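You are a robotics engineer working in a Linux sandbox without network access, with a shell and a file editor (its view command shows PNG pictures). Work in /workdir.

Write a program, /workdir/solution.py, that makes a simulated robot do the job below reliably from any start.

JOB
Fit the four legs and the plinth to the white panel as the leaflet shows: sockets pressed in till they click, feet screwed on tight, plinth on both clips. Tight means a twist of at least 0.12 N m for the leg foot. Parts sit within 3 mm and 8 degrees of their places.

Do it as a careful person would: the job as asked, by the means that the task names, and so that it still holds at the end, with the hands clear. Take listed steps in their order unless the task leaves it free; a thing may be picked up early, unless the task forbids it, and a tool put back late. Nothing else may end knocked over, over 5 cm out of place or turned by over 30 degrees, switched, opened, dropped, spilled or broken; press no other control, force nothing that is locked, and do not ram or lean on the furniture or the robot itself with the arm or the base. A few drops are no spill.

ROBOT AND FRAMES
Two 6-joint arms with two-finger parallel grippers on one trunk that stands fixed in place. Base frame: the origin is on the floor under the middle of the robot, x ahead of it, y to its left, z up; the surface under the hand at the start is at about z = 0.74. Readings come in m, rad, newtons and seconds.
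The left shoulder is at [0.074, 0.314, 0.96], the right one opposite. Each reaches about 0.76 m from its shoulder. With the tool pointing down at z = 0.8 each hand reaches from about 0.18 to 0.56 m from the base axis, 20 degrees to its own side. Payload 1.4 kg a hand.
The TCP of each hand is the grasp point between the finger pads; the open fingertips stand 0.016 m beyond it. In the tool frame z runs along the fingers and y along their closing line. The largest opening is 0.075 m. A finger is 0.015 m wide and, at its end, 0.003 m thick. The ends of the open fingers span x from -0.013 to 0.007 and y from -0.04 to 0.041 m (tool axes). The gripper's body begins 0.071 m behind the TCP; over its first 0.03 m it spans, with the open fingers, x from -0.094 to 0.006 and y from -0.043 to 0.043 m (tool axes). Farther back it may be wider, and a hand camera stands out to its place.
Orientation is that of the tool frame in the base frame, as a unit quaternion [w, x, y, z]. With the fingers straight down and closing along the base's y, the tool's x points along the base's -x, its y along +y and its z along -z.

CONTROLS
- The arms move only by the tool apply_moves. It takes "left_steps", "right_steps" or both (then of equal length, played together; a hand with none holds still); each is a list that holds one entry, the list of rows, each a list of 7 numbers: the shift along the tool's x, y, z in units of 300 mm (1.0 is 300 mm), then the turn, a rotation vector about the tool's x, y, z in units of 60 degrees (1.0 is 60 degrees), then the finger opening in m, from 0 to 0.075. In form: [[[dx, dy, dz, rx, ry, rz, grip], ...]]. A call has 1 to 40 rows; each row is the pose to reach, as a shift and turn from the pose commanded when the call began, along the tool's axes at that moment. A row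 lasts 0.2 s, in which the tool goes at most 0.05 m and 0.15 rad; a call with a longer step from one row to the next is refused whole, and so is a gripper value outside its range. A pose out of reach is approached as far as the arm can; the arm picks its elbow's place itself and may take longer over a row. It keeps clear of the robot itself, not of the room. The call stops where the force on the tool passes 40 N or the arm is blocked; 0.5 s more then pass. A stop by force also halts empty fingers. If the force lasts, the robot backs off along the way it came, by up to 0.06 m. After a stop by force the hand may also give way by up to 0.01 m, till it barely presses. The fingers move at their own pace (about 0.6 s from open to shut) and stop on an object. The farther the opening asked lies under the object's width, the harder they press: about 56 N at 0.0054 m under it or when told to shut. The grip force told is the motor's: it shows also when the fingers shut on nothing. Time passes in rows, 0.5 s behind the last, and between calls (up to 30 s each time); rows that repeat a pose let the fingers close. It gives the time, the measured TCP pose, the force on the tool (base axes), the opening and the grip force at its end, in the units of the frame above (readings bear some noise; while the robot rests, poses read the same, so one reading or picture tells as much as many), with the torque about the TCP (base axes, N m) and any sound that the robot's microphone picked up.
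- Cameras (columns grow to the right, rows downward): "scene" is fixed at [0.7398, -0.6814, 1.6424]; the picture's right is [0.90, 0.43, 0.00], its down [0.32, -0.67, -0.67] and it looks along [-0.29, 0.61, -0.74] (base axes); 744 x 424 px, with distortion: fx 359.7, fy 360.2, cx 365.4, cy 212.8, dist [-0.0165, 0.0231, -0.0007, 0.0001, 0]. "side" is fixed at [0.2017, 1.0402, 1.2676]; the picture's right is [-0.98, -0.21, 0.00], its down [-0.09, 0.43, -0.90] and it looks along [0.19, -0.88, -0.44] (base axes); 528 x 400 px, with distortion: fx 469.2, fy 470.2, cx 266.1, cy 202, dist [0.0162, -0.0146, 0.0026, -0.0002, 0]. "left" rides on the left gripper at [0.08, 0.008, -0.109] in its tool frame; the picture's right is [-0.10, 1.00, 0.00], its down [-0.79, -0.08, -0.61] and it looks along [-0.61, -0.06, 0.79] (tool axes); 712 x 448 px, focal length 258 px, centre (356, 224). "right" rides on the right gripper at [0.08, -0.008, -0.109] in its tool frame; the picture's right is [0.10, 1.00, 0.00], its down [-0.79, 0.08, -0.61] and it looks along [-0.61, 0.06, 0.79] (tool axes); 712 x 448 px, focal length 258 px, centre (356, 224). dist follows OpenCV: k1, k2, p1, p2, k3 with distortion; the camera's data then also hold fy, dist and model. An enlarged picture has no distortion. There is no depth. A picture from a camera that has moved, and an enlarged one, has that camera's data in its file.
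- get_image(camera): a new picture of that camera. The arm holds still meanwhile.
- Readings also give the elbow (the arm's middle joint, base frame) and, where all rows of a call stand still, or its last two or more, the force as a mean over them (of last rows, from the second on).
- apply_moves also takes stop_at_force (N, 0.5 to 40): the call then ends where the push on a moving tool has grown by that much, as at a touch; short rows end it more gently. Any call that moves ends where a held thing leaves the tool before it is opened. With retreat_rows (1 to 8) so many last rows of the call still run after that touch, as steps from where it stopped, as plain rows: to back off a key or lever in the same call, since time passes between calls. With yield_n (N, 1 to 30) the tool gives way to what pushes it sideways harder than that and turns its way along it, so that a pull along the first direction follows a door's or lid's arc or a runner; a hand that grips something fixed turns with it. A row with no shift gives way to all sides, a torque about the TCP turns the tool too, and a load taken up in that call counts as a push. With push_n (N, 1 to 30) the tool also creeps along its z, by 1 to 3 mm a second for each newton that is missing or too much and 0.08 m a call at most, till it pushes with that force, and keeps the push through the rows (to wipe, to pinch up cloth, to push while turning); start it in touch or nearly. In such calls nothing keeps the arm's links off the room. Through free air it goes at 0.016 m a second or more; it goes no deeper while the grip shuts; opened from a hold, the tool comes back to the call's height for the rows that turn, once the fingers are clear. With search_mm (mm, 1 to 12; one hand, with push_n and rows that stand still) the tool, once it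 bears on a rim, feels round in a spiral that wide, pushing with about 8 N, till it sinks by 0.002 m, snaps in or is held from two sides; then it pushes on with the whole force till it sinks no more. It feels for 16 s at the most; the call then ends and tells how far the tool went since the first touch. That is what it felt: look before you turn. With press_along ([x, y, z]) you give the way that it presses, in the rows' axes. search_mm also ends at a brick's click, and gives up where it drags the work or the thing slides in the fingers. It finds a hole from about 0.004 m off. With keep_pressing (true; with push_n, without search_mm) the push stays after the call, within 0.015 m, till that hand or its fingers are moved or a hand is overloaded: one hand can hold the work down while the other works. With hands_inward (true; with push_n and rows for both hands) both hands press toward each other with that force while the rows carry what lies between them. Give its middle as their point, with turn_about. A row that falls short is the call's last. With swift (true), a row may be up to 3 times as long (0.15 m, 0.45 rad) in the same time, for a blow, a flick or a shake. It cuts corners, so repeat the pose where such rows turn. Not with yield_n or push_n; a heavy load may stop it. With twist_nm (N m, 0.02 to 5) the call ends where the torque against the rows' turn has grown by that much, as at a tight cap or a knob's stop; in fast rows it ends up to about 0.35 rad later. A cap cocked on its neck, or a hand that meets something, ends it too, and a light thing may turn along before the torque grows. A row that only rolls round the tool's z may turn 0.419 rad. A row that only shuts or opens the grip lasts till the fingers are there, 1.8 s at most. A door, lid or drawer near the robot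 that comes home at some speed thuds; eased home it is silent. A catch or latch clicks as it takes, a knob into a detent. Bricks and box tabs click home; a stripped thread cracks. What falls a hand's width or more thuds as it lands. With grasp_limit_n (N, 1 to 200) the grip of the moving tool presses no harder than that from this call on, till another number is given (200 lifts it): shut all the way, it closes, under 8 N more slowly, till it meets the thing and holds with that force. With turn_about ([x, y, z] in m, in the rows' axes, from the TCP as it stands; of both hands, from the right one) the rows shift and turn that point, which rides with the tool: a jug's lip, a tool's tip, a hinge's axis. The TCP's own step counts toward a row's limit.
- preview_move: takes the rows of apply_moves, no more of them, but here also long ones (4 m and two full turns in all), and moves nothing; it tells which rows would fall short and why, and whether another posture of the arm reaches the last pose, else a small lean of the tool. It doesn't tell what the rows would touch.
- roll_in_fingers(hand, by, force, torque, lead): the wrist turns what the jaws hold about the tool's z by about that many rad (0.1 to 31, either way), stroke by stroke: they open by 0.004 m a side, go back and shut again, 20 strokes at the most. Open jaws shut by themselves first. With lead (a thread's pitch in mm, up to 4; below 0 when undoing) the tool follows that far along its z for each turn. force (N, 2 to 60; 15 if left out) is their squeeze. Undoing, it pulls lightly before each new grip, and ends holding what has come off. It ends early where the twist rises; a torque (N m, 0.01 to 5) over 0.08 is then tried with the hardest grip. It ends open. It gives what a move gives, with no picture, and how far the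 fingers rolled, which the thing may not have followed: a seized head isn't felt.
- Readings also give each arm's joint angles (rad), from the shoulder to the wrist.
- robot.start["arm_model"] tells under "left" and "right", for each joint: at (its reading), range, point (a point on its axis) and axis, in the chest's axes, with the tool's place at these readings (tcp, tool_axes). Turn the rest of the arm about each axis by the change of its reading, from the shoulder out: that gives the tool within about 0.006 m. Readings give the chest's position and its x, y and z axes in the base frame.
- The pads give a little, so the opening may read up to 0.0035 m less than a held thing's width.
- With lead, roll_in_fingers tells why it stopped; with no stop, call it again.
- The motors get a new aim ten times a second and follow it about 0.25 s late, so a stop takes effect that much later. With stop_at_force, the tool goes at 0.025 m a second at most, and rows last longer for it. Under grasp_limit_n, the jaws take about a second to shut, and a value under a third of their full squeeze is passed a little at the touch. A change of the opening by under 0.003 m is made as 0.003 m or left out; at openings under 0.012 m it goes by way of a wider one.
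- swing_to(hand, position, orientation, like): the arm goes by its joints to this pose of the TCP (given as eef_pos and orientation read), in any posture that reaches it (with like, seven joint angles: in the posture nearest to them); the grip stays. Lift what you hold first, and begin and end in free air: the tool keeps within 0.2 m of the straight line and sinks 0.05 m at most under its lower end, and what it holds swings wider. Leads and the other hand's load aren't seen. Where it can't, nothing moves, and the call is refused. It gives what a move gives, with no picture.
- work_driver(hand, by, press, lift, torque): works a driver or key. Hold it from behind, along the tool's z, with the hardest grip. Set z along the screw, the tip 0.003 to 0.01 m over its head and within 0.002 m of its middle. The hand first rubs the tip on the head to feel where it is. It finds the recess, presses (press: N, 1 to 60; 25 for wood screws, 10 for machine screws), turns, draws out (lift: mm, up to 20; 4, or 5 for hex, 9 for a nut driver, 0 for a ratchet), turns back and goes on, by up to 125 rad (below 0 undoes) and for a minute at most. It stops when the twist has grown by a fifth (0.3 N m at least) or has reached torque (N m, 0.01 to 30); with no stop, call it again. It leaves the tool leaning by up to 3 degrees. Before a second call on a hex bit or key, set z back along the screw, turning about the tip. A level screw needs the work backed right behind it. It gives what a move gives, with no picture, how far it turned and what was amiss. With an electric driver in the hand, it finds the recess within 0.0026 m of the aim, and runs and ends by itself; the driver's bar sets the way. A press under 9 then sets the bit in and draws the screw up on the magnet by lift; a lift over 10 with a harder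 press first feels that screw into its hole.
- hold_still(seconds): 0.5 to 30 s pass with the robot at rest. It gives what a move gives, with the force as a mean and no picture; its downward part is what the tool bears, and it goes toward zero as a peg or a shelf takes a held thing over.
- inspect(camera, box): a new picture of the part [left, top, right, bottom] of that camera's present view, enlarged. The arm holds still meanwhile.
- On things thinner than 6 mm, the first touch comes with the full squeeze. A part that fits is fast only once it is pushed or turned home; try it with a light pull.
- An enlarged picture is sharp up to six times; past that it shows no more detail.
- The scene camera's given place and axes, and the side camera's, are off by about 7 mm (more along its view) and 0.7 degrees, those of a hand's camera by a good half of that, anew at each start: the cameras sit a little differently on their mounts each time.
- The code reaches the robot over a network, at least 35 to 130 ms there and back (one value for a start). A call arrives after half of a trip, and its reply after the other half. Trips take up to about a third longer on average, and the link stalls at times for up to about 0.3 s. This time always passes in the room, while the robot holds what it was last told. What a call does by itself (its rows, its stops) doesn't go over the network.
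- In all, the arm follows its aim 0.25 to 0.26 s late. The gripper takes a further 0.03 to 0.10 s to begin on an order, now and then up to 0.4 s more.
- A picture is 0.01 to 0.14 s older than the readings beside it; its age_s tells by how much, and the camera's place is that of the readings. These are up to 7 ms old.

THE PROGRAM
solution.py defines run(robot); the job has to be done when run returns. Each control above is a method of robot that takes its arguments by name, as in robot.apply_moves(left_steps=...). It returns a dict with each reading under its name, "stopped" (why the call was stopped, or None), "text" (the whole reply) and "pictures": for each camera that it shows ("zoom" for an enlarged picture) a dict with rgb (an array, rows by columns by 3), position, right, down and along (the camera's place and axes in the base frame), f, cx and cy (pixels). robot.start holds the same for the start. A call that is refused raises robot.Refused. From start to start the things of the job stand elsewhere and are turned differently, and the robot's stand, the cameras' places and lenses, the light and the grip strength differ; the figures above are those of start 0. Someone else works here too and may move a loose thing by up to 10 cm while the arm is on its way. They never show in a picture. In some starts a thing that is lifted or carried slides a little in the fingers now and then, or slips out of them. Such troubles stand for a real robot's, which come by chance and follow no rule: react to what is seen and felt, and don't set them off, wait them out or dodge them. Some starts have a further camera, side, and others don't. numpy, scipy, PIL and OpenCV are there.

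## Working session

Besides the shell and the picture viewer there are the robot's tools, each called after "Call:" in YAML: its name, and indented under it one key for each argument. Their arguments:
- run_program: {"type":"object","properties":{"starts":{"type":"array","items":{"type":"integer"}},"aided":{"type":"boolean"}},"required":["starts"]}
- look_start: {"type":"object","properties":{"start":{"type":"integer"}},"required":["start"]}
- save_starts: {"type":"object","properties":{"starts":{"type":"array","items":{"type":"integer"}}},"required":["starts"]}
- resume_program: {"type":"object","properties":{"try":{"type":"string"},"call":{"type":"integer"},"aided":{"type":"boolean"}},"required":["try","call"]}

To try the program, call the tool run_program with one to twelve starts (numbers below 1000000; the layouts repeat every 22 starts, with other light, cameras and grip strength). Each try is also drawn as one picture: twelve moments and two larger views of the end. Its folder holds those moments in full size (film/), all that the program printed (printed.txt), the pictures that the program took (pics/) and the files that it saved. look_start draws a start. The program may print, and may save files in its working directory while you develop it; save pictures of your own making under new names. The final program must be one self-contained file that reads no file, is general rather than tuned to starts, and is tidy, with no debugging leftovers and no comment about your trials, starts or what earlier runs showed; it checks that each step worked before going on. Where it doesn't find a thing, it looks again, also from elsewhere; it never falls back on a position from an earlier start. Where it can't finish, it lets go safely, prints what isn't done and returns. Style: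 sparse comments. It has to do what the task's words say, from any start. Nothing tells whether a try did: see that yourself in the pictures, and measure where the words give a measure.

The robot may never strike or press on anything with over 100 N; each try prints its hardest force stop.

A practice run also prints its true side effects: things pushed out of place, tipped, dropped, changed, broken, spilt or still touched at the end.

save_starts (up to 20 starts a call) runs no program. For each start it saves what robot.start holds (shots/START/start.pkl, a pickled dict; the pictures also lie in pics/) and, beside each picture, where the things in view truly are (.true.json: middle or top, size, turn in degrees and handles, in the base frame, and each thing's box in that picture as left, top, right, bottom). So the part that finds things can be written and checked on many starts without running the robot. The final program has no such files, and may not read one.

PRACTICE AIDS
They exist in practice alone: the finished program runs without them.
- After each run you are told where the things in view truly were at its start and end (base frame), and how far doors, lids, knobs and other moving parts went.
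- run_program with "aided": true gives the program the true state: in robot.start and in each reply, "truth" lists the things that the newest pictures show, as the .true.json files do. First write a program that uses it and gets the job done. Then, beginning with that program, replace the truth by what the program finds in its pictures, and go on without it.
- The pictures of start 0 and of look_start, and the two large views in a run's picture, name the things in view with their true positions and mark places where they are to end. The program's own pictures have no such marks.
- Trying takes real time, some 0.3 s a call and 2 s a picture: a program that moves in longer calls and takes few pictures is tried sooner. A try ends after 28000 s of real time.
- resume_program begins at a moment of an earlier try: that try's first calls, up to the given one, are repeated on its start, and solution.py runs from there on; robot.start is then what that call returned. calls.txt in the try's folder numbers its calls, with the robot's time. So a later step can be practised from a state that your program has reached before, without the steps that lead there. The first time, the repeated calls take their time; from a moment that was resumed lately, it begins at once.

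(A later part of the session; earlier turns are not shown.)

```bash
cd /workdir; cat dev/p8_job.py
```

```text
# ---------------------------------------------------------------- the table

PANEL_VIEWS = [(0, 18, 0.46), (45, 18, 0.4), (35, 40, 0.4), (0, 45, 0.47), (-35, 40, 0.4), (-50, 18, 0.4),
               (-80, 18, 0.36), (0, 10, 0.34), (80, 18, 0.36)]
TABLE_VIEWS = [(0.56, 0.1, 0), (0.34, 0.2, -20), (0.58, 0.28, 25), (0.3, 0.36, 0), (0.58, 0.42, -25),
               (0.3, 0.54, 20), (0.5, 0.56, 25), (0.42, 0.64, -20)]
COUNTS = {"socket": 4, "tube": 4, "clip": 2, "foot": 4, "plinth": 1}
SOCKET_LOW = -9.5
TUBE_LOW = SOCKET_LOW + SOCKET_FLOOR
# For each part: what it goes onto, its height over the panel when home, how far it slides there (mm).
SEATS = {"socket": ("panel", SOCKET_LOW, -SOCKET_LOW),
         "tube": ("socket", TUBE_LOW, SOCKET_TOP - SOCKET_FLOOR),
         "clip": ("tube", SOCKET_LOW + SOCKET_TOP, TUBE_TOP + SOCKET_FLOOR - SOCKET_TOP),
         "foot": ("tube", TUBE_LOW + TUBE_TOP - STEM, STEM)}
THREAD, PLINTH_BACK = 0.012, 0.1006
LYING = {"socket": 103, "tube": 90, "foot": 61}


class Bench:
    """What is known of the table, and the ways to move over it."""

    def __init__(self, robot):
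        self.arms = [Arm(robot, "left"), Arm(robot, "right")]
        self.panel, self.table, self.things = None, None, []
        self.legs = {hole: {} for hole in HOLES}
        self.surveys, self.tried, self.failed = 0, [], []

    def other(self, arm):
        return self.arms[arm is self.arms[0]]

    def home(self, kind, hole=None, over=0.0):
        place = PLINTH_BACK * X if kind == "plinth" else np.r_[hole, SEATS[kind][1]] * MM
        return self.panel.T @ pose(place + over * Z)

    def bodies(self, *but):
        return [body for body in self.things if body not in but]

    def near(self, body):
        return [other for other in self.bodies(body) if other.kind not in ("rest", "unseen")
                and norm(other.middle - body.middle) < other.radius + body.radius + 0.17]

    def fitted(self):
        return [body for body in self.things if body.fitted]

    def wanted(self, kind):
        return COUNTS[kind] - sum(body.kind == kind for body in self.fitted())

    def loose(self, kind):
        parts = [body for body in self.things if body.kind == kind and not body.fitted]
        return sorted(parts, key=lambda part: -part.found)[:self.wanted(kind)]

    def around(self, arm, *but):
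        other = self.other(arm)
        return self.bodies(arm.held, *but) + FIXTURES + as_obstacle(other, other.q, other.width)

    def travel(self, arm, q, grip=None):
        arm.follow(route(arm, q, self.around(arm)), 0.7 if arm.held else 1.0, grip)

    def park(self, arm):
        q = np.array([arm.sign * 0.75, -0.45, 0.25, -0.45, 0, 0])
        if abs(arm.q - q).max() > 0.1:
            self.travel(arm, q)

    # Looking.

    def view(self, arm, target, aside, tilt, distance, *bodies):
        """A picture of the target, enlarged round the bodies if some are given; None if the arm can't get there."""
        q = lookout(arm, target, aside, tilt, distance, self.around(arm))
        if q is None:
            return None
        self.travel(arm, q, WIDEST)
        return self.close_up(arm, *bodies) if bodies else arm.look()

    def close_up(self, arm, *bodies):
        points = np.vstack([apply(body.T, body.points) for body in bodies])
        return arm.look(np.vstack([points + 0.012 * way for way in (X, -X, Y, -Y)]))

    def calibrate(self, arm):
        """Learns the arm's reading errors from views of the bare panel; gives those views."""
        views, movable, arm.sightings = [], self.panel is None, []
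        for aside, tilt, distance in PANEL_VIEWS * 2:
            target = np.array([0.44, 0, PANEL_TOP]) if self.panel is None else self.panel.T[:3, 3]
            view = self.view(arm, target, aside, tilt, distance)
            if view is None:
                continue
            known = len(arm.sightings)
            if not (known and sight_panel(arm, view, self.panel.T, known < 4)
                    or sight_panel(arm, view, spot_panel(view), True)):
                continue
            if self.panel is None:
                found = view.T @ arm.sightings[0][2]
                self.panel = Body("panel", pose([*found[:2, 3], PANEL_TOP], turn(Z * turn_of(found)[2])))
            arm.calibrate(self.panel, movable)
            views.append(view)
            if len(views) == len(PANEL_VIEWS):
                break
        if len(views) < 5:
            raise Trouble("the panel is not to be seen")
        for view in views:
            T = arm.truly(view.q, view.way)
            view.T, view.hidden = T @ arm.true_mount(), arm.own_bodies(T)
        return views

    def look_round(self):
        """Views of the whole table from both hands, from other angles each time."""
        views, swing = [], (1, -1, 0.3)[self.surveys % 3]
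        for arm in self.arms:
            self.park(self.other(arm))
            if self.table is None:
                views += self.calibrate(arm)
            else:
                views += [self.view(arm, self.panel.T[:3, 3], aside, 18, 0.42) for aside in (-35, 35)]
            views += [self.view(arm, np.array([x, arm.sign * y, TABLE]), arm.sign * aside * swing, 10, 0.42)
                      for x, y, aside in TABLE_VIEWS]
        self.park(self.arms[1])
        self.surveys += 1
        if self.table is None:
            self.table = self.panel.T.copy()
        return [view for view in views if view]

    def shift_panel(self, T):
        """Takes note that the panel, with all that is fitted to it, lies at T."""
        change = pose([*T[:2, 3], PANEL_TOP], turn(Z * turn_of(T)[2])) @ inv(self.panel.T)
        for body in self.fitted() + [self.panel]:
            body.T = change @ body.T

    def find_panel(self, views):
        """Finds the panel again in views of it."""
        for view in [None] + views[:3]:
            seen = Body("panel", self.panel.T if view is None else spot_panel(view))
            for reaches in ((25, 18, 12, 8), (8, 5, 3, 2, 1.5)):
                legs = [Body(part.kind, seen.T @ inv(self.panel.T) @ part.T) for part in self.fitted()]
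                found, count, _ = refine(seen, views, [20, 20, 1, 0.3, 0.3, 5], legs, reaches, 1.0, 7 * MM)
            log("panel", "%.2f" % found, count, (gap(self.panel.T, seen.T) * 1e3).round(1))
            if found > 0.5 and count > 60:
                return self.shift_panel(seen.T)
        raise Trouble("the panel is not to be seen")

    def on_table(self, body):
        x, y, z = apply(inv(self.table), body.middle)
        return -0.22 < x < 0.4 and abs(y) < 0.65

    def take_stock(self):
        """Finds all that stands on the table."""
        self.things = self.bodies(UNSEEN) + [UNSEEN]
        views = []
        for _ in range(2):
            views += self.look_round()
            survey = Survey(views)
            if self.surveys > 1:
                self.find_panel([views[i] for i in survey.best_for(self.panel)])
                self.check_legs(survey)
            fixed, ground = self.fitted(), [self.panel]
            ground += [body for body in self.things if "block" in body.kind] or survey.blocks()
            plinth = survey.plinth(ground[:1] + fixed) if self.wanted("plinth") else None
            boards = [plinth] if plinth else []
            boards += [body for body in self.things if body.kind == "rest"] or [Body("rest", body.T) for body in boards]
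            parts = [part for part in survey.parts(ground, fixed + boards[:bool(plinth)]) if self.on_table(part)]
            self.things = ground + fixed + boards + parts + [UNSEEN]
            log("stock", [(p.kind, round(float(p.found), 2), p.middle.round(3).tolist(), round(lean(p.T) / DEG)) for p in parts], plinth and plinth.middle)
            if all(len(self.loose(kind)) == self.wanted(kind) for kind in COUNTS):
                break
        self.things.remove(UNSEEN)

    def seated(self, survey, kind, hole):
        """A part of this kind that the survey shows in its seat; None if there is none."""
        others = [body for body in self.fitted() if body is not self.legs[hole].get(kind)] + [self.panel]
        for over, heading in itertools.product((0, THREAD) if kind == "foot" else (0,), range(0, 360, 360 - 340 * (kind == "clip"))):
            home = self.home(kind, hole, over)
            part = Body(kind, home @ pose(R=turn(Z * heading * DEG)))
            found = survey.fitted(part, others, [3, 3, 3, 3, 3, 10], (5, 3, 1.5))
            log("seated", kind, hole, heading, "%.2f" % found) if found > 0.3 or kind != "clip" else 0
            if found > 0.55 and norm(gap(home, part.T)[:3]) < 0.005 and lean(part.T) < 7 * DEG:
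                return part
        return None

    def check_legs(self, survey):
        """Strikes off the fitted parts that are gone, and takes over those that have dropped into their seats."""
        for (hole, leg), (kind, (under, _, _)) in itertools.product(self.legs.items(), SEATS.items()):
            possible = (under == "panel" or under in leg) and (kind != "clip" or hole in FAR)
            if kind not in leg:
                if part := possible and self.seated(survey, kind, hole):
                    leg[kind], part.fitted = part, True
                    self.things.append(part)
            elif not possible or kind != "clip" and np.subtract(*survey.overlap(leg[kind], [self.panel])) < 0:
                log("gone", kind, hole)
                self.things.remove(leg.pop(kind))

    def relook(self, arm, part):
        """Fits the part to a close view of it from where the hand is."""
        seen, view = Body(part.kind, part.T), self.close_up(arm, part)
        other = self.other(arm)
        view.hidden += as_obstacle(other, other.q, other.width)
        spreads = [4, 4, 1.5, 0.5, 0.5, 2] if part.fitted else [4, 4, 2, 4, 4, 5]
        found, count, _ = refine(seen, [view], hinged(seen, pose(seen.middle), spreads), self.near(part),
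                                 (7, 5, 3, 1.5, 1), vague=part.kind == "plinth")
        log("relook", part.kind, "%.2f" % found, count, (gap(part.T, seen.T) * 1e3).round(1))
        show(view, [seen], self.near(part), "relook")
        if found < 0.4 or count < 25:
            raise Lost(f"the {part.kind} is not where it was")
        part.T = seen.T

    def sight_leg(self, arm, part):
        """Finds how the leg that the part belongs to leans in its socket, if the hand's camera shows it."""
        leg = next(leg for leg in self.legs.values() if part in leg.values())
        tube, parts = leg["tube"], [leg[kind] for kind in ("tube", "foot") if kind in leg]
        seen = Body("leg", tube.T, [solid.lifted(one.T[2, 3] - tube.T[2, 3]) for one in parts for solid in one.solids])
        view = self.close_up(arm, seen)
        others = [body for body in self.near(tube) if body not in parts]
        found, count, _ = refine(seen, [view], hinged(seen, seen.T, [2.5, 2.5, 1.5, 2.5, 2.5, 0.1]), others,
                                 (12, 8, 5, 3, 1.5, 1), vague=True)
        log("sight leg %.2f" % found, count, (gap(tube.T, seen.T) * 1e3).round(1))
        show(view, [Body("leg", seen.T, seen.solids)], others, "leg")
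        if found > 0.45 and count > 25:
            for one in parts[::-1]:
                one.T = seen.T @ pose((one.T[2, 3] - tube.T[2, 3]) * Z, inv(tube.T)[:3, :3] @ one.T[:3, :3])

    def measure(self, arm, part, stands, spreads):
        """Fits the part to views from the hand, each of which is first set right by the panel and its sockets."""
        other, views = self.other(arm), []
        holes = [hole for hole in HOLES if self.legs[hole].get("socket", part) is not part]
        sockets = [self.legs[hole]["socket"] for hole in holes]
        frame = Body("panel", self.panel.T, SHAPES["panel"][:2] + [
            Round(SOCKET_LOW + low, SOCKET_LOW + high, radius, BLACK, at=hole) for hole in holes
            for low, high, radius in ((PEG, SOCKET_FLOOR, 27.9), (SOCKET_FLOOR, SOCKET_TOP, 21.45))])
        others = [body for body in self.near(self.panel) if body not in sockets + [part]]
        nearby = [socket for socket in sockets if part.distance(socket.middle) < 0.06]
        for heading, tilt, distance in stands:
            aside = (turn_of(self.panel.T)[2] - bearing(arm, part.middle)) / DEG - arm.sign * heading
            whole = self.view(arm, part.middle, aside, tilt, distance)
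            if whole is None:
                continue
            close, frame.T = self.close_up(arm, part, *nearby), self.panel.T
            for view in (whole, close):
                view.hidden += as_obstacle(other, other.q, other.width)
            found, count, _ = refine(frame, [whole, close], [3, 3, 2, 0.4, 0.4, 0.5], others + [part], (6, 4, 2.5, 1.5, 1))
            log("  anchor %.2f" % found, count, (gap(self.panel.T, frame.T) * 1e3).round(1))
            if found > 0.4 and count > 40:
                close.T = self.panel.T @ inv(frame.T) @ close.T
                views.append(close)
        seen = Body(part.kind, part.T)
        others += sockets + [self.panel]
        reaches = (14, 10, 7, 5, 3, 1.5, 1)[3 * (part.kind != "plinth"):]
        found, count, _ = refine(seen, views, hinged(seen, seen.T, spreads), others, reaches, 0.2, vague=part.kind == "plinth")
        log("measure", part.kind, "%.2f" % found, count, (gap(part.T, seen.T) * 1e3).round(1))
        for view in views: show(view, [seen, frame.__class__("panel", self.panel.T, frame.solids)], [body for body in others if body not in sockets + [self.panel]], "measure")
        if found < 0.4 or count < 25:
            raise Trouble(f"the {part.kind} is not to be seen")
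        part.T = seen.T

    # Planning.

    def doubts(self, arm, tools):
        """What to take off the ratings of tool poses like those that have failed."""
        return 0.8 * sum((norm(tools[..., :3, 3] - T[:3, 3]) < 0.03) & ((tools[..., :3, :3] * T[:3, :3]).sum((-2, -1)) > 2.9)
                         for culprit, T in self.failed if culprit is arm)

    def options(self, kind, T, rises, *but, reserve=0.0):
        """Ratings by arm, grasp and heading for a part at T."""
        tools, widths = grasps(kind)
        return np.array([ratings(arm, T @ tools, widths, self.bodies(*but) + FIXTURES, rises, reserve)
                         - self.doubts(arm, T @ tools) for arm in self.arms])

    def grounded(self, part):
        """The part's pose, raised if it was measured to reach into the table or the panel."""
        floor = PANEL_TOP if self.panel.distance(np.r_[part.middle[:2], PANEL_TOP - 0.009]) < 0 else TABLE
        return nudged(part.T, np.clip(floor - apply(part.T, part.points)[:, 2].min(), 0, 0.006) * Z)

    def spots(self, part):
        """A few free places to set the part down: between the arms, and near to each."""
        local = square_grid(np.arange(-0.155, 0.16, 0.02), np.arange(-0.54, 0.55, 0.02)).reshape(-1, 3)
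        need = 0.035 if lean(part.T) < 0.8 else part.radius + 0.01
        out = (abs(local[:, :2]) - [0.135, 0.15]).max(1)
        holes = norm(local[:, None, :2] - np.array(HOLES) * MM).min(1)
        points = apply(self.panel.T, local - np.outer(out > 0, Z) * (PANEL_TOP - TABLE))
        room = np.min([body.distance(points + 0.01 * Z) for body in self.bodies(part, self.panel)], 0)
        free = (abs(out) > need - 0.008) & (holes > 0.035) & (room > need + 0.012)
        free &= apply(inv(self.table), points)[:, 0] - need > -0.195
        points, cramped = points[free], np.maximum(0.1 - room[free], 0)
        reach = np.array([norm((points - arm.base)[:, :2]) for arm in self.arms])
        chosen = []
        for cost, most in ((reach.max(0), 5), (abs(reach[0] - 0.37), 2), (abs(reach[1] - 0.37), 2)):
            cost = cost + 1.5 * cramped + 0.1 * norm(points - part.middle)
            for _ in range(most):
                apart = np.all([norm(points - spot) > 0.05 for spot in chosen + [Z * 9]], 0)
                if apart.any():
                    chosen.append(points[apart][cost[apart].argmin()])
        return chosen

    def stopovers(self, part):
        """Poses in which the part can be left to be gripped anew."""
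        poses = [resting(part.kind, 0, heading * DEG) for heading in range(0, 360, 30 if part.kind == "clip" else 360)]
        if lean(part.T) > 0.8 and part.kind != "clip":
            poses += [resting(part.kind, LYING[part.kind] * DEG, heading * DEG) for heading in range(0, 360, 45)]
        return [nudged(T, spot) for spot in self.spots(part) for T in poses]

    def plan(self, kind, end):
        """The part to take, the arm, the grasp and its width, and where to set the part down first (None if nowhere)."""
        parts = self.loose(kind)
        if not parts:
            raise Lost(f"no {kind} is to be seen")
        starts = [self.options(kind, self.grounded(part), (0.035,), part) for part in parts]
        best = (-np.inf,)

        def consider(part, start, target, value, stop):
            nonlocal best
            both = np.minimum(start.max(2), target) + 0.1 * (start.max(2) + target)
            side, k = np.unravel_index(both.argmax(), both.shape)
            if value(both.max()) > best[0]:
                best = value(both.max()), part, self.arms[side], k, start[side, k].argmax(), stop

        for part, start in zip(parts, starts):
            consider(part, start, end, lambda first: first, None)
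        if best[0] < 2.3:
            part, start = max(zip(parts, starts), key=lambda pair: pair[1].max() - lean(pair[0].T))
            stops = self.stopovers(part)
            mids = np.array([self.options(kind, T, (0.035,), part).max(2) for T in stops])
            last = np.minimum(mids, end).max((1, 2))
            onward = np.maximum(last, [np.minimum(np.minimum(mids, mid).max((1, 2)), last).max() - 1 for mid in mids])
            for T, mid, rest in zip(stops, mids, onward):
                consider(part, start, mid, lambda first: min(first, 1.2 * rest) + 0.1 * first - 1.5, T)
        if not np.isfinite(best[0]):
            raise Trouble(f"no {kind} can be brought to its place")
        _, part, arm, k, heading, stop = best
        log("plan", kind, "value %.2f" % best[0], arm.side, part.middle, "lean %.0f" % (lean(part.T) / DEG), "tilt %.0f" % (np.arccos(-grasps(kind)[0][k, 0, 2, 2]) / DEG), None if stop is None else stop[:3, 3])
        return part, arm, grasps(kind)[0][k, heading], grasps(kind)[1][k], stop

    def turned(self, arm, poses, rises, span=0):
        """That one of the poses of the held part which suits the arm best, turned about its axis if it is round."""
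        headings = range(0, 360, 360 if arm.held.kind in ("clip", "plinth") else 10)
        poses = np.array([[T @ pose(R=turn(Z * heading * DEG)) for heading in headings] for T in poses])
        rating = ratings(arm, poses @ inv(arm.hold), arm.span, self.bodies(arm.held) + FIXTURES, rises)
        rating = ndimage.minimum_filter1d(rating, 2 * span + 1, mode="wrap")
        if rating.size > 1 and not np.isfinite(rating.max()):
            raise Trouble(f"the {arm.held.kind} can't be brought there as it is held")
        return poses[np.unravel_index(rating.argmax(), rating.shape)]

    # Taking and setting down.

    def opening(self, arm, part, T, width, approach):
        """The widest opening for the way to this grasp that leaves the fingers enough room."""
        q = arm.joints(np.array([backed(T, *way) for way in ((0, 0), *approach)]))
        openings = np.minimum(width + AJAR + np.array([0.014, 0.007, 0]), WIDEST)
        room = np.array([clearance(*arm_cloud(arm, q, opening), self.around(arm, part), 0.011).min() for opening in openings])
        return openings[(room > room[-1] - 0.5 * MM).argmax()]

    def take(self, arm, part, tool, width, approach=APPROACH, limit=FULL_GRIP):
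        """Takes hold of the part with the tool at this pose in the part's frame."""
        T = part.T @ tool
        self.tried = [(arm, T)]
        self.travel(arm, arm.joints(backed(T, *approach[1])), self.opening(arm, part, T, width, approach))
        (self.sight_leg if part.fitted and part.kind in ("tube", "foot") else self.relook)(arm, part)
        T, arm.span, arm.way_out = part.T @ tool, width, approach
        arm.glide(backed(T, *approach[0]), 0.5)
        for _ in range(2):
            if abs(gap(arm.T, T)[:3] @ T[:3, 1]) > 0.003:
                log("  correct", (gap(backed(T, *approach[0]), arm.T) * 1e3).round(1))
                arm.correct(backed(T, *approach[0]))
        arm.glide(T, 0.25)
        miss = gap(T, arm.T)
        log("grasp miss", (miss * 1e3).round(1), "open %.3f" % arm.width)
        if norm(miss[:3]) > 0.013:
            raise Trouble(f"the fingers don't get round the {part.kind}")
        arm.work_fingers(0.0, limit)
        log("  width", arm.width, width)
        if not -0.005 < arm.width - width < 0.003:
            raise Lost(f"the fingers missed the {part.kind}")
        arm.held, arm.hold = part, inv(tool)

    def check_hold(self, arm, *ahead):
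        """Measures how the part lies in the fingers; gives the picture, which also shows the bodies ahead."""
        part, hand = arm.held, arm.T
        if arm.width < arm.span - 0.012:
            arm.held = None
            raise Slipped(f"the {part.kind} slipped out of the fingers")
        part.T = held = hand @ arm.hold
        down = hand[2, 1] * hand[:3, 1] - Z
        slides = [nudged(held, drop * down) for drop in np.arange(0, GRIPS[part.kind][3] + 1, 8) * MM]
        view = self.close_up(arm, part, Body(part.kind, slides[-1]), *ahead)

        def fit(T, *stages):
            part.T = T
            for spreads, reaches in stages:
                found, count, _ = refine(part, [view], hinged(part, hand, spreads), self.near(part), reaches,
                                         step=1.5 * MM, vague=True)
            odds = 1 + min(norm(gap(held, part.T) * np.repeat([25, 3], 3)), 0.5)
            return found * count / odds, found, part.T

        rough, fine = ([6, 2, 6, 2, 10, 3], (8, 5, 3)), ([3, 1, 3, 1.5, 4, 2], (2, 1, 0.6, 0.5))
        fits, rng = [(20, 0, held), fit(held, ([2, 1, 2, 0.7, 0.7, 2], (4, 2, 1, 0.6, 0.5)))], np.random.default_rng(0)
        if fits[1][1] < 0.85:
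            fits += [fit(T, rough, fine) for T in slides]
            for x, z, tilt in rng.normal(size=(14, 3)) * [3 * MM, 3 * MM, 7 * DEG]:
                best = max(fits, key=lambda one: one[0])[2]
                fits.append(fit(hand @ pose([x, 0, z], turn(Y * tilt)) @ inv(hand) @ best, rough, fine))
        _, found, part.T = max(fits, key=lambda one: one[0])
        log("hold", "%.2f/%d %.2f/%d" % (fits[1][1], fits[1][0], found, max(f[0] for f in fits)), (gap(held, part.T) * 1e3).round(1))
        arm.hold = inv(hand) @ part.T
        show(view, [part], self.near(part), "hold", (hand, held))
        return view

    def let_go(self, arm):
        """Opens the fingers and draws the hand back the way it came."""
        if arm.held and not arm.held.fitted:
            arm.held.T = arm.T @ arm.hold
        arm.held, arm.load = None, 0.0
        arm.work_fingers(min(max(arm.span, arm.width - 0.01) + AJAR, WIDEST))
        T, stations, arm.way_out = arm.T, arm.way_out, ()
        for station, speed in zip(stations, (0.3, 0.5)):
            if slack(arm.joints(backed(T, *station))) > -0.05:
                arm.glide(backed(T, *station), speed)

    def set_down(self, arm, *poses):
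        part, T = arm.held, self.turned(arm, poses, (0.035,))
        self.travel(arm, arm.joints(nudged(T, 0.035 * Z) @ inv(arm.hold)))
        self.check_hold(arm)
        arm.glide(nudged(T, 0.006 * Z) @ inv(arm.hold), 0.3)
        arm.lower(T[2, 3] - 0.003)
        log("set down", (arm.tip - T[:3, 3]) * 1e3)
        self.let_go(arm)

    def fetch(self, kind, end):
        """Gets a part of this kind into a hand that can bring it to its place, by way of stopovers if need be."""
        for _ in range(5):
            part, arm, tool, width, stop = self.plan(kind, end)
            self.park(self.other(arm))
            self.take(arm, part, tool, width)
            arm.glide(nudged(arm.T, 0.035 * Z), 0.2)
            self.check_hold(arm)
            if stop is None:
                return arm
            self.set_down(arm, stop)
            self.relook(arm, part)
        raise Trouble(f"the {kind} can't be gripped as it has to be")
```

```bash
cd /workdir; cat dev/p9_steps.py
```

```text
# ---------------------------------------------------------------- the steps

# The palm meets the tube's top before a clip is quite down, so the clip is let go a little higher.
HOVER, CLIP_DROP = 0.06, 0.02
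# How a part enters: its slant in degrees, how far its seat gives way, and the depth that shows it is in (mm).
ENTRIES = {"socket": (8, 0, 3.5), "tube": (5, 0, 3.5), "clip": (-6, 8, 4.2), "foot": (0, 0, 3.5)}
# Offsets (mm, toward the arm and across) at which a part is tried, in three rounds.
TRIES = [[(0, 0), (0, 1.5), (0, -1.5)], [(0, 0), (2, 0), (-2, 0)], [(0, 3), (0, -3), (2, 2), (2, -2), (-2, 2), (-2, -2)]]
THREAD_TURNS = 4.0
# With this grip the turning fingers slip on the foot before its thread is at risk; both hands must feel TIGHT.
TURNING_GRIP, TIGHT = 12, 0.2
PLINTH_WEIGHT = 5.2
# Heights of the plinth over the panel: where its rails meet the clips, and where it is brought up to them.
ON_CLIPS, OVER_CLIPS, STAND_OFF = 0.025, 0.034, 0.018
SIDE_STANDS = [(55, 20, 0.24), (80, 20, 0.24)]
PLINTH_STANDS = [(65, 30, 0.32), (40, 30, 0.33), (15, 35, 0.35)]


class Job(Bench):
    """The steps of the leaflet."""

    def __init__(self, robot):
        super().__init__(robot)
        self.done = set()

    # Getting a part into its seat.

    def sight_seat(self, arm, kind, hole, anew):
        """Measures the place where the held part has to enter, and the part anew if asked; gives that place."""
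        under = SEATS[kind][0]
        support = self.panel if under == "panel" else self.legs[hole][under]
        local = np.r_[hole, 0] * MM if under == "panel" else support.points[:, 2].max() * Z
        mouth = Body("mouth", support.T @ pose(local), [Round(-30, 0, 25, BLACK)])
        view = self.check_hold(arm, mouth) if anew else None
        arm.held.T = arm.T @ arm.hold
        for body in {"panel": [support], "socket": [support, self.panel], "tube": [support]}[under]:
            view = arm.look() if body is self.panel else view or self.close_up(arm, arm.held, mouth)
            view.hidden.append(arm.held)
            seen, others = Body(body.kind, body.T), [other for other in self.near(body) if other is not arm.held]
            spreads = {"panel": [4, 4, 1, 0.3, 0.3, 1], "socket": [4, 4, 1, 0.5, 0.5, 1], "tube": [5, 5, 1, 2, 2, 1]}
            found, count, _ = refine(seen, [view], hinged(seen, mouth.T, spreads[body.kind]), others,
                                     (8, 5, 3, 1.5, 1, 0.7), step=2 * MM)
            log("seat", body.kind, "%.2f" % found, count, (gap(mouth.T, seen.T @ inv(body.T) @ mouth.T) * 1e3).round(1))
            view.hidden.pop()
            show(view, [seen, arm.held], others, "seat")
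            if found > 0.4 and count > 25:
                place = apply(seen.T @ inv(body.T), mouth.T[:3, 3])
                if body is self.panel:
                    self.shift_panel(seen.T)
                else:
                    body.T = seen.T
                return place
        if not anew or under == "socket":
            return mouth.T[:3, 3]
        raise Trouble(f"the place for the {kind} is not to be seen")

    def enter(self, arm, mouth, R, aside):
        """Tries to get the held part's end into or over the mouth. It is slanted so that its low edge dips, and drawn to the wall."""
        slant, play, depth = ENTRIES[arm.held.kind]
        inward = unit((arm.base - mouth) * [1, 1, 0])
        across, arc = np.cross(Z, inward), arm.rates()[:, 1]
        target = mouth + (aside[0] - 2 * (slant != 0)) * MM * inward + aside[1] * MM * across
        slanted = turn(across * slant * DEG) @ R
        arm.glide(pose(target + 0.007 * arc / arc[2], slanted) @ inv(arm.hold), 0.2)
        arm.trim(target)
        arm.lower(mouth[2] - 0.006)
        log("  poke", ((arm.tip - mouth) @ np.c_[inward, across, Z] * 1e3).round(1))
        for drag in (0.7, 1.4, 2.1, 2.8, 3.5, 4, 4, 4.5, 5) if slant else (0, 0):
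            gone = (arm.tip - target) @ inward
            if arm.tip[2] < mouth[2] - depth * MM or gone > 0.007 + 1.5 * play * MM:
                break
            at = target + max(gone, min(gone + 0.003, play * MM)) * inward
            arm.bear(pose([*at[:2], arm.tip[2] - 0.002], slanted), drag * inward - 2.5 * Z)
            log("  drag", ((arm.tip - mouth) @ np.c_[inward, across, Z] * 1e3).round(1), arm.force)
        if arm.tip[2] < mouth[2] - depth * MM:
            if arm.held.kind == "socket":
                return True
            for _ in range(3):
                at = arm.tip + (mouth - arm.tip) * (play > 0) / 2
                arm.bear(pose([*at[:2], arm.tip[2] - 0.004], R), -1.5 * Z)
                log("  sink", ((arm.tip - mouth) @ np.c_[inward, across, Z] * 1e3).round(1), arm.force)
                if arm.tip[2] < mouth[2] - 0.008:
                    return True
        arm.ease()
        arm.glide(nudged(arm.T, (mouth[2] + 0.01 - arm.tip[2]) * Z), 0.2)
        return False

    def insert(self, kind, hole, span=0):
        """Fetches a part and gets its end into or onto its seat; gives the arm and the part's pose when home."""
        short = CLIP_DROP * (kind == "clip")
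        slide = SEATS[kind][2] * MM - short
        rises = (slide / 2, slide + 0.01, slide + HOVER)
        end = self.options(kind, self.home(kind, hole, short), rises, reserve=0.3)
        arm = self.fetch(kind, ndimage.minimum_filter1d(end, 2 * span + 1, mode="wrap").max(2))
        for tries in TRIES:
            home = self.turned(arm, [self.home(kind, hole, short)], rises, span)
            self.tried[1:] = [(arm, home @ inv(arm.hold))]
            self.travel(arm, arm.joints(nudged(home, (slide + HOVER) * Z) @ inv(arm.hold)))
            mouth, R = self.sight_seat(arm, kind, hole, True), home[:3, :3]
            arm.glide(pose(mouth + 0.014 * Z, R) @ inv(arm.hold), 0.3)
            if kind != "foot":
                mouth = self.sight_seat(arm, kind, hole, False)
            for aside in tries:
                if self.enter(arm, mouth, R, aside):
                    arm.held.T, arm.held.fitted, self.legs[hole][kind] = self.home(kind, hole), True, arm.held
                    return arm, pose([*(mouth if kind == "clip" else arm.tip)[:2], mouth[2] - slide], R)
        raise Trouble(f"the {kind} doesn't go in")

    def regrip(self, part, home):
        """Takes hold of a part that is in its seat, so that it can be brought home; gives the arm and that pose."""
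        rating = np.minimum(*(self.options(part.kind, T, (), part) for T in (part.T, home)))
        if not np.isfinite(rating.max()):
            raise Trouble(f"the {part.kind} can't be gripped again")
        side, k, heading = np.unravel_index(rating.argmax(), rating.shape)
        arm, (tools, widths) = self.arms[side], grasps(part.kind)
        self.park(self.other(arm))
        self.take(arm, part, tools[k, heading], widths[k])
        return arm, pose([*arm.tip[:2], home[2, 3]], (home @ tools[k, heading] @ arm.hold)[:3, :3])

    def begin(self, kind, hole, span=0):
        if kind in self.legs[hole]:
            return self.regrip(self.legs[hole][kind], self.home(kind, hole))
        return self.insert(kind, hole, span)

    def finish(self, arm, hole, over=0.0):
        """Lets go of the part and sees that it stands in its place, or so far over it."""
        part = arm.held
        arm.ease()
        self.let_go(arm)
        part.T = home = self.home(part.kind, hole, over)
        try:
            self.relook(arm, part)
        except Lost:
            self.measure(arm, part, SIDE_STANDS, [3, 3, 6, 2, 2, 5])
        if part.T[2, 3] - home[2, 3] > 0.004:
            raise Trouble(f"the {part.kind} stands too high")

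    def holds_fast(self, arm):
        """Tries the held part with a light pull."""
        arm.ease()
        T = arm.T @ arm.hold
        arm.bear(nudged(T, 0.004 * Z), 2.5 * Z)
        log("  pull", (arm.tip - T[:3, 3]) * 1e3)
        return arm.tip[2] < T[2, 3] + 0.004

    def fit_socket(self, hole):
        again = "socket" in self.legs[hole]
        arm, home = self.begin("socket", hole)
        for force in (4, 9, 14, 18, 21, 24, 26, 28, 30, 33, 36):
            stopped = arm.bear(pose([*home[:2, 3], arm.tip[2] - MM], home[:3, :3]), -force * Z)
            log("  press", force, ((arm.tip - home[:3, 3]) * 1e3).round(1), arm.force)
            if stopped or arm.heard("snap"):
                break
        if not arm.heard("snap") and not (again and self.holds_fast(arm)):
            raise Trouble("the socket didn't click")
        arm.bear(home, -2 * Z)
        self.finish(arm, hole)

    def slide_home(self, arm, home, force):
        arm.glide(nudged(home, 0.002 * Z) @ inv(arm.hold), 0.22)
        log("  slid", ((arm.tip - home[:3, 3]) * 1e3).round(1), arm.force)
        for push in (force, 2 * force, 3 * force):
            arm.bear(pose([*home[:2, 3], min(arm.tip[2], home[2, 3] + 0.004) - MM], home[:3, :3]), -push * Z)
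            log("  press", ((arm.tip - home[:3, 3]) * 1e3).round(1), arm.force)
            if arm.tip[2] < home[2, 3] + MM:
                break

    def fit_tube(self, hole):
        arm, home = self.begin("tube", hole)
        self.slide_home(arm, home, 6)
        self.finish(arm, hole)

    def fit_clip(self, hole):
        arm, home = self.begin("clip", hole)
        self.slide_home(arm, home, 2)
        self.finish(arm, hole)
        self.align_clip(hole)

    def sight_clip(self, arm, hole):
        """How far the clip's tab is turned away from the plinth's place."""
        clip = self.legs[hole]["clip"]
        clip.T = pose(self.home("clip", hole)[:3, 3], turn(Z * turn_of(clip.T)[2]))
        self.measure(arm, clip, SIDE_STANDS, [1, 1, 1.5, 1, 1, 15])
        log("clip off", gap(self.home("clip", hole), clip.T)[5] / DEG)
        return abs(gap(self.home("clip", hole), clip.T)[5])

    def align_clip(self, hole):
        clip, looker = self.legs[hole]["clip"], self.arms[hole[1] < 0]
        for allowed in (2, 2, 2.5, 6):
            self.park(self.other(looker))
            off = self.sight_clip(looker, hole)
            if off < allowed * DEG or off < 6 * DEG and not np.isfinite(self.options("clip", clip.T, (), clip).max()):
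                return
            arm, home = self.regrip(clip, self.home("clip", hole))
            arm.glide(nudged(home, 0.002 * Z) @ inv(arm.hold), 0.2)
            self.finish(arm, hole)
        raise Trouble("the clip doesn't point at the plinth's place")

    # Screwing.

    def swing(self, arm, frame, start, end, push=None):
        """Leads the hand round the frame's axis from one heading to another."""
        headings = np.linspace(start, end, int(abs(end - start) / 8) + 2)[1:]
        path = arm.joints(np.array([frame @ pose(R=turn(Z * heading * DEG)) for heading in headings]) @ inv(arm.hold))
        arm.follow(path, 1.0 if push is None else 0.9, push=push)

    def take_foot(self, arm, hole, tool, heading, approach, limit=FULL_GRIP):
        """Grips the foot on its tube; gives the frame to turn it about."""
        foot = self.legs[hole]["foot"]
        self.take(arm, foot, pose(R=turn(Z * heading * DEG)) @ tool, 0.051, approach, limit)
        arm.hold = inv(tool)
        return pose(foot.T[:3, 3], self.panel.T[:3, :3])

    def plan_run_in(self, hole):
        """The hand and grasp that turn the foot best, and the headings between which they do."""
        tools, bodies = self.home("foot", hole) @ FOOT_TURNS, self.bodies(*self.legs[hole].values()) + FIXTURES
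        rating = np.array([ratings(arm, tools, 0.051, bodies, (THREAD,), 0.25) for arm in self.arms])
        spans = range(2, 9)
        rating = np.array([ndimage.minimum_filter1d(rating, 2 * span + 1, mode="wrap") + 0.8 * np.log(span) for span in spans])
        if not np.isfinite(rating.max()):
            raise Trouble("no hand finds room to turn the foot")
        span, side, row, heading = np.unravel_index(rating.argmax(), rating.shape)
        log("run in", self.arms[side].side, "tilt", 8 * row, "span", 20 * spans[span], "%.2f" % rating.max())
        return self.arms[side], FOOT_TURNS[row, 0], 10 * (heading + spans[span]), 10 * (heading - spans[span])

    def fit_foot(self, hole):
        """Sets a foot into its tube and runs it in; the push keeps the tube from turning along."""
        if "foot" not in self.legs[hole]:
            arm, home = self.insert("foot", hole, 2)
            arm.glide(nudged(home, THREAD * Z) @ inv(arm.hold), 0.2)
            self.swing(arm, nudged(home, THREAD * Z), 0, -20, -6 * Z)
            log("  rests", ((arm.tip - home[:3, 3]) * 1e3).round(1), arm.force)
            self.finish(arm, hole, THREAD)
        arm, tool, start, end = self.plan_run_in(hole)
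        self.park(self.other(arm))
        frame, floor = self.take_foot(arm, hole, tool, start, APPROACH), self.home("foot", hole)[2, 3]
        strokes = int(np.ceil(THREAD_TURNS * 360 / (start - end)))
        end, top = start - THREAD_TURNS * 360 / strokes, frame[2, 3]
        for done in range(strokes):
            if done:
                arm.work_fingers(0.067)
                self.swing(arm, frame, end, start)
                arm.work_fingers(0.0)
            if abs(arm.width - 0.05) > 0.004:
                raise Lost("the fingers missed the foot")
            frame[2, 3] = max(top - THREAD * (done + 1) / strokes, floor)
            self.swing(arm, frame, start, end, -9 * Z)
            log("  stroke", ((arm.tip - frame[:3, 3]) * 1e3).round(1), arm.force, arm.twist, arm.width)
        self.let_go(arm)
        self.legs[hole]["foot"].T = self.home("foot", hole)

    def plan_tightening(self, hole):
        """The hand that holds the tube and its grasp; the grasp of the other hand and its middle heading."""
        leg, best = self.legs[hole], (-np.inf,)
        holds, turns = self.home("tube", hole) @ TUBE_HOLDS, self.home("foot", hole) @ FOOT_TURNS
        for holder in self.arms:
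            turner = self.other(holder)
            first = ratings(holder, holds, 0.034, self.bodies(leg["tube"]) + FIXTURES, (), 0.2, FROM_THE_SIDE)
            first -= self.doubts(holder, holds)
            for at in zip(*np.unravel_index(np.argsort(-first, None)[:25], first.shape)):
                if first[at] > best[0] - 0.5:
                    bodies = self.bodies(*leg.values()) + FIXTURES + as_obstacle(holder, holder.joints(holds[at]), 0.04)
                    second = ratings(turner, turns, 0.051, bodies, (), 0.2, FROM_THE_SIDE) - self.doubts(turner, turns)
                    second = ndimage.minimum_filter1d(second, 5, mode="wrap")
                    row, heading = np.unravel_index(second.argmax(), second.shape)
                    value = min(first[at], second.max()) + 0.1 * (first[at] + second.max())
                    if value > best[0]:
                        best = value, holder, TUBE_HOLDS[at], FOOT_TURNS[row, 0], 10 * heading
        if not np.isfinite(best[0]):
            raise Trouble("the hands find no room to tighten the foot")
        log("tightening", best[1].side, "%.2f" % best[0], "holder tilt %.0f" % (np.arccos(-best[2][2, 2]) / DEG), "turner tilt %.0f" % (np.arccos(-best[3][2, 2]) / DEG))
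< truncated lines 274-294 >
...))
            if len(felt) > 1 and min(felt[-2:]) > TIGHT:
                break
            if len(felt) > 1 and TIGHT / 3 < felt[-1] < TIGHT:
                grip = min(grip + 2, 2 * TURNING_GRIP)
            turner.work_fingers(0.067, grip)
            self.swing(turner, frame, middle - 20, middle + 20)
            turner.work_fingers(0.0, grip)
        else:
            raise Trouble("the foot doesn't get tight")
        for arm in (turner, holder):
            self.let_go(arm)
            self.park(arm)
        self.settle(hole)

    # The plinth.

    def plinth_ways(self, panel):
        """Ratings by arm and grasp for bringing the plinth onto its clips, with the panel at this pose."""
        tools, widths = grasps("plinth")
        change, home = panel @ inv(self.panel.T), self.home("plinth")
        bodies = FIXTURES + [Body(part.kind, change @ part.T) for part in self.fitted() if part.kind != "plinth"]
        poses = np.array([change @ home @ T @ tools for T in (pose(), pose([STAND_OFF, 0, OVER_CLIPS]))])
        return np.array([np.min([ratings(arm, T, widths, bodies, (), 0.2, FROM_THE_SIDE) for T in poses], 0)
                         for arm in self.arms])[..., 0]

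    def drawn(self, hole, pull):
        """Where the panel slides to when the leg in this hole is drawn so far."""
        T = self.panel.T
        for _ in range(8):
            lever = T[:3, :3] @ np.r_[hole, 0] * MM
            w = np.cross(lever, pull / 8) / (0.16 ** 2 + lever @ lever)
            T = nudged(T, pull / 8 - np.cross(w, lever), w)
        return T

    def plan_draw(self, start):
        """The hand, leg, grasp and pull that bring the plinth's place into better reach; None if there is no gain."""
        around = [body for body in self.things if not body.fitted and body is not self.panel] + FIXTURES

        def worth(T):
            moved = gap(self.table, T)
            excess = max(norm(moved[:3]) / 0.041, norm(moved[3:]) / (20 * DEG), 1) - 1
            room = clearance(apply(T, self.panel.points)[None], 0.0, around, 0.012, False)[0]
            reach = (self.plinth_ways(T) + np.minimum(start, 0)).max() if excess < 0.1 else -np.inf
            return reach + 30 * room - 9 * (room < 0.002) - 4 * excess

        best, plan = worth(self.panel.T) + 0.4, None
        pulls = square_grid(np.arange(-70, 21, 10), np.arange(-40, 46, 5)).reshape(-1, 3) * MM
        for hole, pull in itertools.product(NEAR, pulls):
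            T, tube = self.drawn(hole, pull), self.legs[hole]["tube"]
            value = worth(T) - 3 * norm(pull)
            if value > best:
                tools, bodies = tube.T @ TUBE_HOLDS, self.bodies(tube) + FIXTURES
                ends = (tools, bodies), (T @ inv(self.panel.T) @ tools, around)
                rating = np.array([np.min([ratings(arm, at, 0.034, near, (), 0.2, FROM_THE_SIDE) for at, near in ends], 0)
                                   - self.doubts(arm, tools) - 20 * TUBE_HOLDS[..., 2, 3] for arm in self.arms])
                if np.isfinite(rating.max()):
                    side, *at = np.unravel_index(rating.argmax(), rating.shape)
                    best, plan = value, (self.arms[side], hole, TUBE_HOLDS[tuple(at)], pull)
        log("draw", "%.2f -> %.2f" % (worth(self.panel.T), best), plan and (plan[0].side, plan[1], plan[3], gap(self.table, self.drawn(plan[1], plan[3]))))
        return plan

    def draw_panel(self, arm, hole, tool, pull):
        """Slides the panel a little by one of its legs."""
        self.park(self.other(arm))
        self.take(arm, self.legs[hole]["tube"], tool, 0.034, FROM_THE_SIDE)
        start, goal = arm.tip, self.drawn(hole, pull) @ inv(self.panel.T) @ arm.T
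        for force in np.arange(1.5, 10, 0.7):
            arm.glide(goal, 0.2, force * unit(pull) - Z)
            log("  drawn", force, (arm.tip - start) * 1e3, arm.force)
            if (arm.tip - start - pull) @ unit(pull) > -0.005:
                break
        self.shift_panel(self.drawn(hole, (arm.tip - start) * [1, 1, 0]))
        arm.ease()
        self.let_go(arm)
        self.settle(hole)
        views = [self.view(arm, self.panel.T[:3, 3], aside, 18, 0.4) for aside in (-35, 0, 35)]
        self.find_panel([view for view in views if view])

    def carry(self, arm, goal):
        """Carries the plinth upright to the goal, by way of a place beside it if the straight way is too close."""
        start, bodies, best = arm.T @ arm.hold, self.around(arm), (-np.inf,)
        for out, aside in itertools.product((0, 0.02, 0.04), (0, -0.05, -0.1, -0.15)):
            via = goal @ pose([out, -aside * arm.sign, 0.006]) @ inv(arm.hold)
            path = np.vstack([arm.line(via), arm.line(goal @ inv(arm.hold), via)])
            if slack(path).min() > 0:
                room = min(clearance(carried(arm, path, arm.held, arm.hold), 0.0, bodies).min(),
                           clearance(*arm_cloud(arm, path, arm.width), bodies).min())
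                best = max(best, (min(room, 0.015) - 0.01 * (out - aside), path), key=lambda way: way[0])
        log("carry", best[0])
        if best[0] < 0.002:
            raise Trouble("the plinth finds no free way")
        arm.follow(best[1], 0.35)

    def hang(self, arm, T):
        """Brings the plinth to T in free air."""
        for _ in range(3):
            arm.glide(T @ inv(arm.hold), 0.15)
            miss = gap(T, arm.T @ arm.hold)
            log("hang", (miss * 1e3).round(1))
            if norm(miss[:3]) < 0.003 and abs(miss[5]) < 0.012:
                break
            arm.weigh()

    def sight_plinth(self, arm, plinth):
        """Measures the plinth with the other hand's camera; gives how far it is off its place, in the panel's axes."""
        if arm.held:
            plinth.T = arm.T @ arm.hold
        self.measure(self.other(arm), plinth, PLINTH_STANDS, [6, 6, 5, 3, 2, 2])
        arm.hold = inv(arm.T) @ plinth.T
        log("plinth off", self.plinth_off(plinth.T)[:3] * 1e3, self.plinth_off(plinth.T)[3:] / DEG)
        return self.plinth_off(plinth.T)

    def plinth_off(self, T):
        return gap(pose(), inv(self.home("plinth")) @ T)

    def on_clips(self, T):
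        return (abs(self.plinth_off(T)[[0, 1, 2, 5]]) < [0.0045, 0.009, ON_CLIPS - 0.007, 2.5 * DEG]).all()

    def plinth_starts(self):
        """The plinth, and the ratings by arm and grasp for lifting it."""
        if not self.loose("plinth"):
            raise Lost("the plinth is not to be seen")
        plinth = self.loose("plinth")[0]
        return plinth, self.options("plinth", plinth.T, (0.06,), plinth)[..., 0]

    def make_room(self):
        """Draws the panel nearer if the plinth's place is out of reach, and sees that the clips still stand right."""
        for _ in range(3):
            plan = self.plan_draw(self.plinth_starts()[1])
            if plan is None:
                break
            self.draw_panel(*plan)
        for hole in FAR:
            self.align_clip(hole)

    def take_plinth(self):
        (plinth, start), end = self.plinth_starts(), self.plinth_ways(self.panel.T)
        if norm(self.plinth_off(plinth.T)[:3]) < 0.03:
            start = end
        rating = np.minimum(start, end) + 0.1 * (start + end)
        if not np.isfinite(rating.max()):
            raise Trouble("the plinth can't be brought to its place")
        side, k = np.unravel_index(rating.argmax(), rating.shape)
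        arm, (tools, widths) = self.arms[side], grasps("plinth")
        log("plinth grasp", arm.side, k, start[side, k], end[side, k])
        self.park(self.other(arm))
        self.take(arm, plinth, tools[k, 0], widths[k], FROM_THE_SIDE if start is end else APPROACH)
        arm.load, arm.way_out = PLINTH_WEIGHT, FROM_THE_SIDE
        return arm

    def slide_on(self, arm, aside):
        """Tries to lower the plinth's rails over both clips."""
        home = self.home("plinth")
        tabs = [apply(inv(home) @ self.legs[hole]["clip"].T, 0.029 * X)[1] for hole in FAR]
        target, arc = apply(home, [-0.001, np.mean(tabs) + aside * MM, ON_CLIPS]), arm.rates()[:, 1]
        self.hang(arm, pose(target + 0.009 * arc / arc[2] + 0.003 * home[:3, 0], home[:3, :3]))
        arm.trim(target)
        log("  trimmed", (apply(inv(home), arm.tip) * 1e3).round(1), gap(home, arm.T @ arm.hold)[3:] / DEG)
        arm.lower(target[2] - 0.012)
        log("  lowered", (apply(inv(home), arm.tip) * 1e3).round(1), arm.force)
        if arm.tip[2] > target[2] - 0.007:
            arm.bear(nudged(arm.T @ arm.hold, -0.006 * Z), -1.5 * Z)
            log("  borne", (apply(inv(home), arm.tip) * 1e3).round(1), arm.force)
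        if arm.tip[2] < target[2] - 0.007:
            self.sight_plinth(arm, arm.held)
            if self.on_clips(arm.held.T):
                return True
        arm.ease()
        arm.lower(target[2] + 0.009)
        return False

    def engage(self, arm):
        """Lifts the plinth and brings it down on the clips."""
        T, hover = arm.T, self.home("plinth") @ pose([STAND_OFF, 0, OVER_CLIPS])
        level = max(arm.tip[2] + 0.03, TABLE + 0.065) - arm.tip[2]
        for rise in (0.75 * level, level):
            arm.glide(nudged(T, rise * Z), 0.15)
            arm.weigh()
        self.carry(arm, hover)
        arm.weigh()
        for again, offsets in enumerate(((0, 1.8, -1.8), (0, -1, 1), (0, 3, -3))):
            self.hang(arm, hover)
            if again:
                for hole in FAR:
                    self.sight_clip(self.other(arm), hole)
            self.sight_plinth(arm, arm.held)
            checkpoint(self, arm.robot, "hover")
            if any(self.slide_on(arm, aside) for aside in offsets):
                return
        raise Trouble("the plinth doesn't go onto the clips")

    def stand(self, arm, T):
        """Sets the held plinth down at T and edges it into place."""
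        arm.glide(nudged(T, 0.004 * Z) @ inv(arm.hold), 0.1)
        push = -2.0 * Z
        for _ in range(8):
            arm.bear(T, push)
            miss = (T[:3, 3] - arm.tip) * [1, 1, 0]
            log("  stand", (apply(inv(T), arm.tip) * 1e3).round(1), push)
            if norm(miss) < 0.9 * MM:
                break
            push = push + np.clip(200 * miss, -0.6, 0.6)
        arm.load = 0.0
        arm.ease()
        log("  stood", (apply(inv(T), arm.tip) * 1e3).round(1))

    def fit_plinth(self, _=None):
        plinth = self.plinth_starts()[0]
        if norm(self.plinth_off(plinth.T)[:3]) > 0.03:
            self.make_room()
            checkpoint(self, self.arms[0].robot, "drawn")
        for allowed in (1.9, 2.2, 2.6):
            arm = self.take_plinth()
            if not self.on_clips(self.sight_at_rest(arm)):
                self.engage(arm)
            self.stand(arm, self.home("plinth"))
            self.let_go(arm)
            off = self.sight_plinth(arm, plinth)
            if norm(off[:2]) + max(off[2] - 0.002, 0) < allowed * MM and abs(off[3:]).max() < 3 * DEG:
                return
        raise Trouble("the plinth doesn't stand in its place")

    def sight_at_rest(self, arm):
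        """The pose of the plinth just taken, measured if it stands near its place."""
        if norm(self.plinth_off(arm.held.T)[:3]) < 0.03:
            self.sight_plinth(arm, arm.held)
        return arm.held.T

    # The whole job.

    def open_steps(self):
        """The steps still to do, in the leaflet's order; one whose part has gone is open again."""
        steps = [(name, hole) for name, _, holes in STEPS for hole in holes]
        self.done -= {(name, hole) for name, kind, holes in STEPS for hole in holes if hole and kind not in self.legs[hole]}
        return [step for step in steps if step not in self.done]

    def free(self, arm):
        """Empties the hand without dropping anything."""
        part = arm.held
        if part and part.kind == "plinth":
            self.stand(arm, self.plinth_refuge(arm.T @ arm.hold))
        elif part and not part.fitted:
            part.T = arm.T @ arm.hold
            return self.set_down(arm, *self.stopovers(part))
        elif part:
            arm.ease()
        self.let_go(arm)

    def plinth_refuge(self, T):
        """Where the plinth, now held at T, can be stood: on its clips, in front of them, or where it came from."""
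        if self.on_clips(T):
            return self.home("plinth")
        if norm(self.plinth_off(T)[:2]) < 0.04:
            return self.home("plinth") @ pose(0.014 * X)
        return next(body.T for body in self.things if body.kind == "rest")

    def withdraw(self):
        for arm in self.arms:
            self.free(arm)
        for arm in self.arms:
            self.park(arm)

    def give_up(self, arm):
        """Lowers whatever the hand still holds till it rests on something, and lets go."""
        while arm.held and not arm.held.fitted and arm.tip[2] > TABLE:
            level = arm.tip[2]
            arm.glide(nudged(arm.T, -0.015 * Z), 0.2)
            if arm.tip[2] > level - 0.006:
                break
        self.let_go(arm)
        self.park(arm)


STEPS = [("fit_socket", "socket", HOLES), ("fit_tube", "tube", HOLES), ("fit_clip", "clip", FAR),
         ("fit_foot", "foot", HOLES), ("tighten", "foot", HOLES), ("fit_plinth", "plinth", [None])]
FAULTS = (Trouble, ArithmeticError, ValueError, LookupError, cv2.error)


def describe(name, hole):
    place = f" ({'far' if hole in FAR else 'near'} {'left' if hole[1] > 0 else 'right'} leg)" if hole else ""
    return name.replace("_", " ") + place


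def work(job, unsure=True):
    failures = collections.Counter()
    while steps := job.open_steps():
        name, hole = step = steps[0]
        try:
            if unsure:
                job.withdraw()
                job.take_stock()
                unsure = False
                checkpoint(job, job.arms[0].robot, "stock")
                continue
            log("#####", name, hole, "t%.0f" % job.arms[0].reply["clock"], "t%.0f" % job.arms[1].reply["clock"])
            job.tried = []
            getattr(job, name)(hole)
            job.done.add(step)
            checkpoint(job, job.arms[0].robot, name)
        except FAULTS as fault:
            print(f"{describe(*step)}: {fault}")
            log("!!!!!", traceback.format_exc()[-900:] if not isinstance(fault, Trouble) else fault)
            snapshot(job)
            job.failed += job.tried
            job.tried, unsure = [], True
            failures[step] += 1
            if failures[step] > MOST_FAILURES:
                break
    for clear in (job.withdraw, *(functools.partial(job.give_up, arm) for arm in job.arms)):
        try:
            clear()
        except FAULTS as fault:
            print(f"clearing the hands: {fault}")
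    left = [describe(*step) for step in job.open_steps()]
    print("Not done: " + ", ".join(left) if left else "All steps are done.")


MOST_FAILURES = 6


def run(robot):
    work(Job(robot))
```

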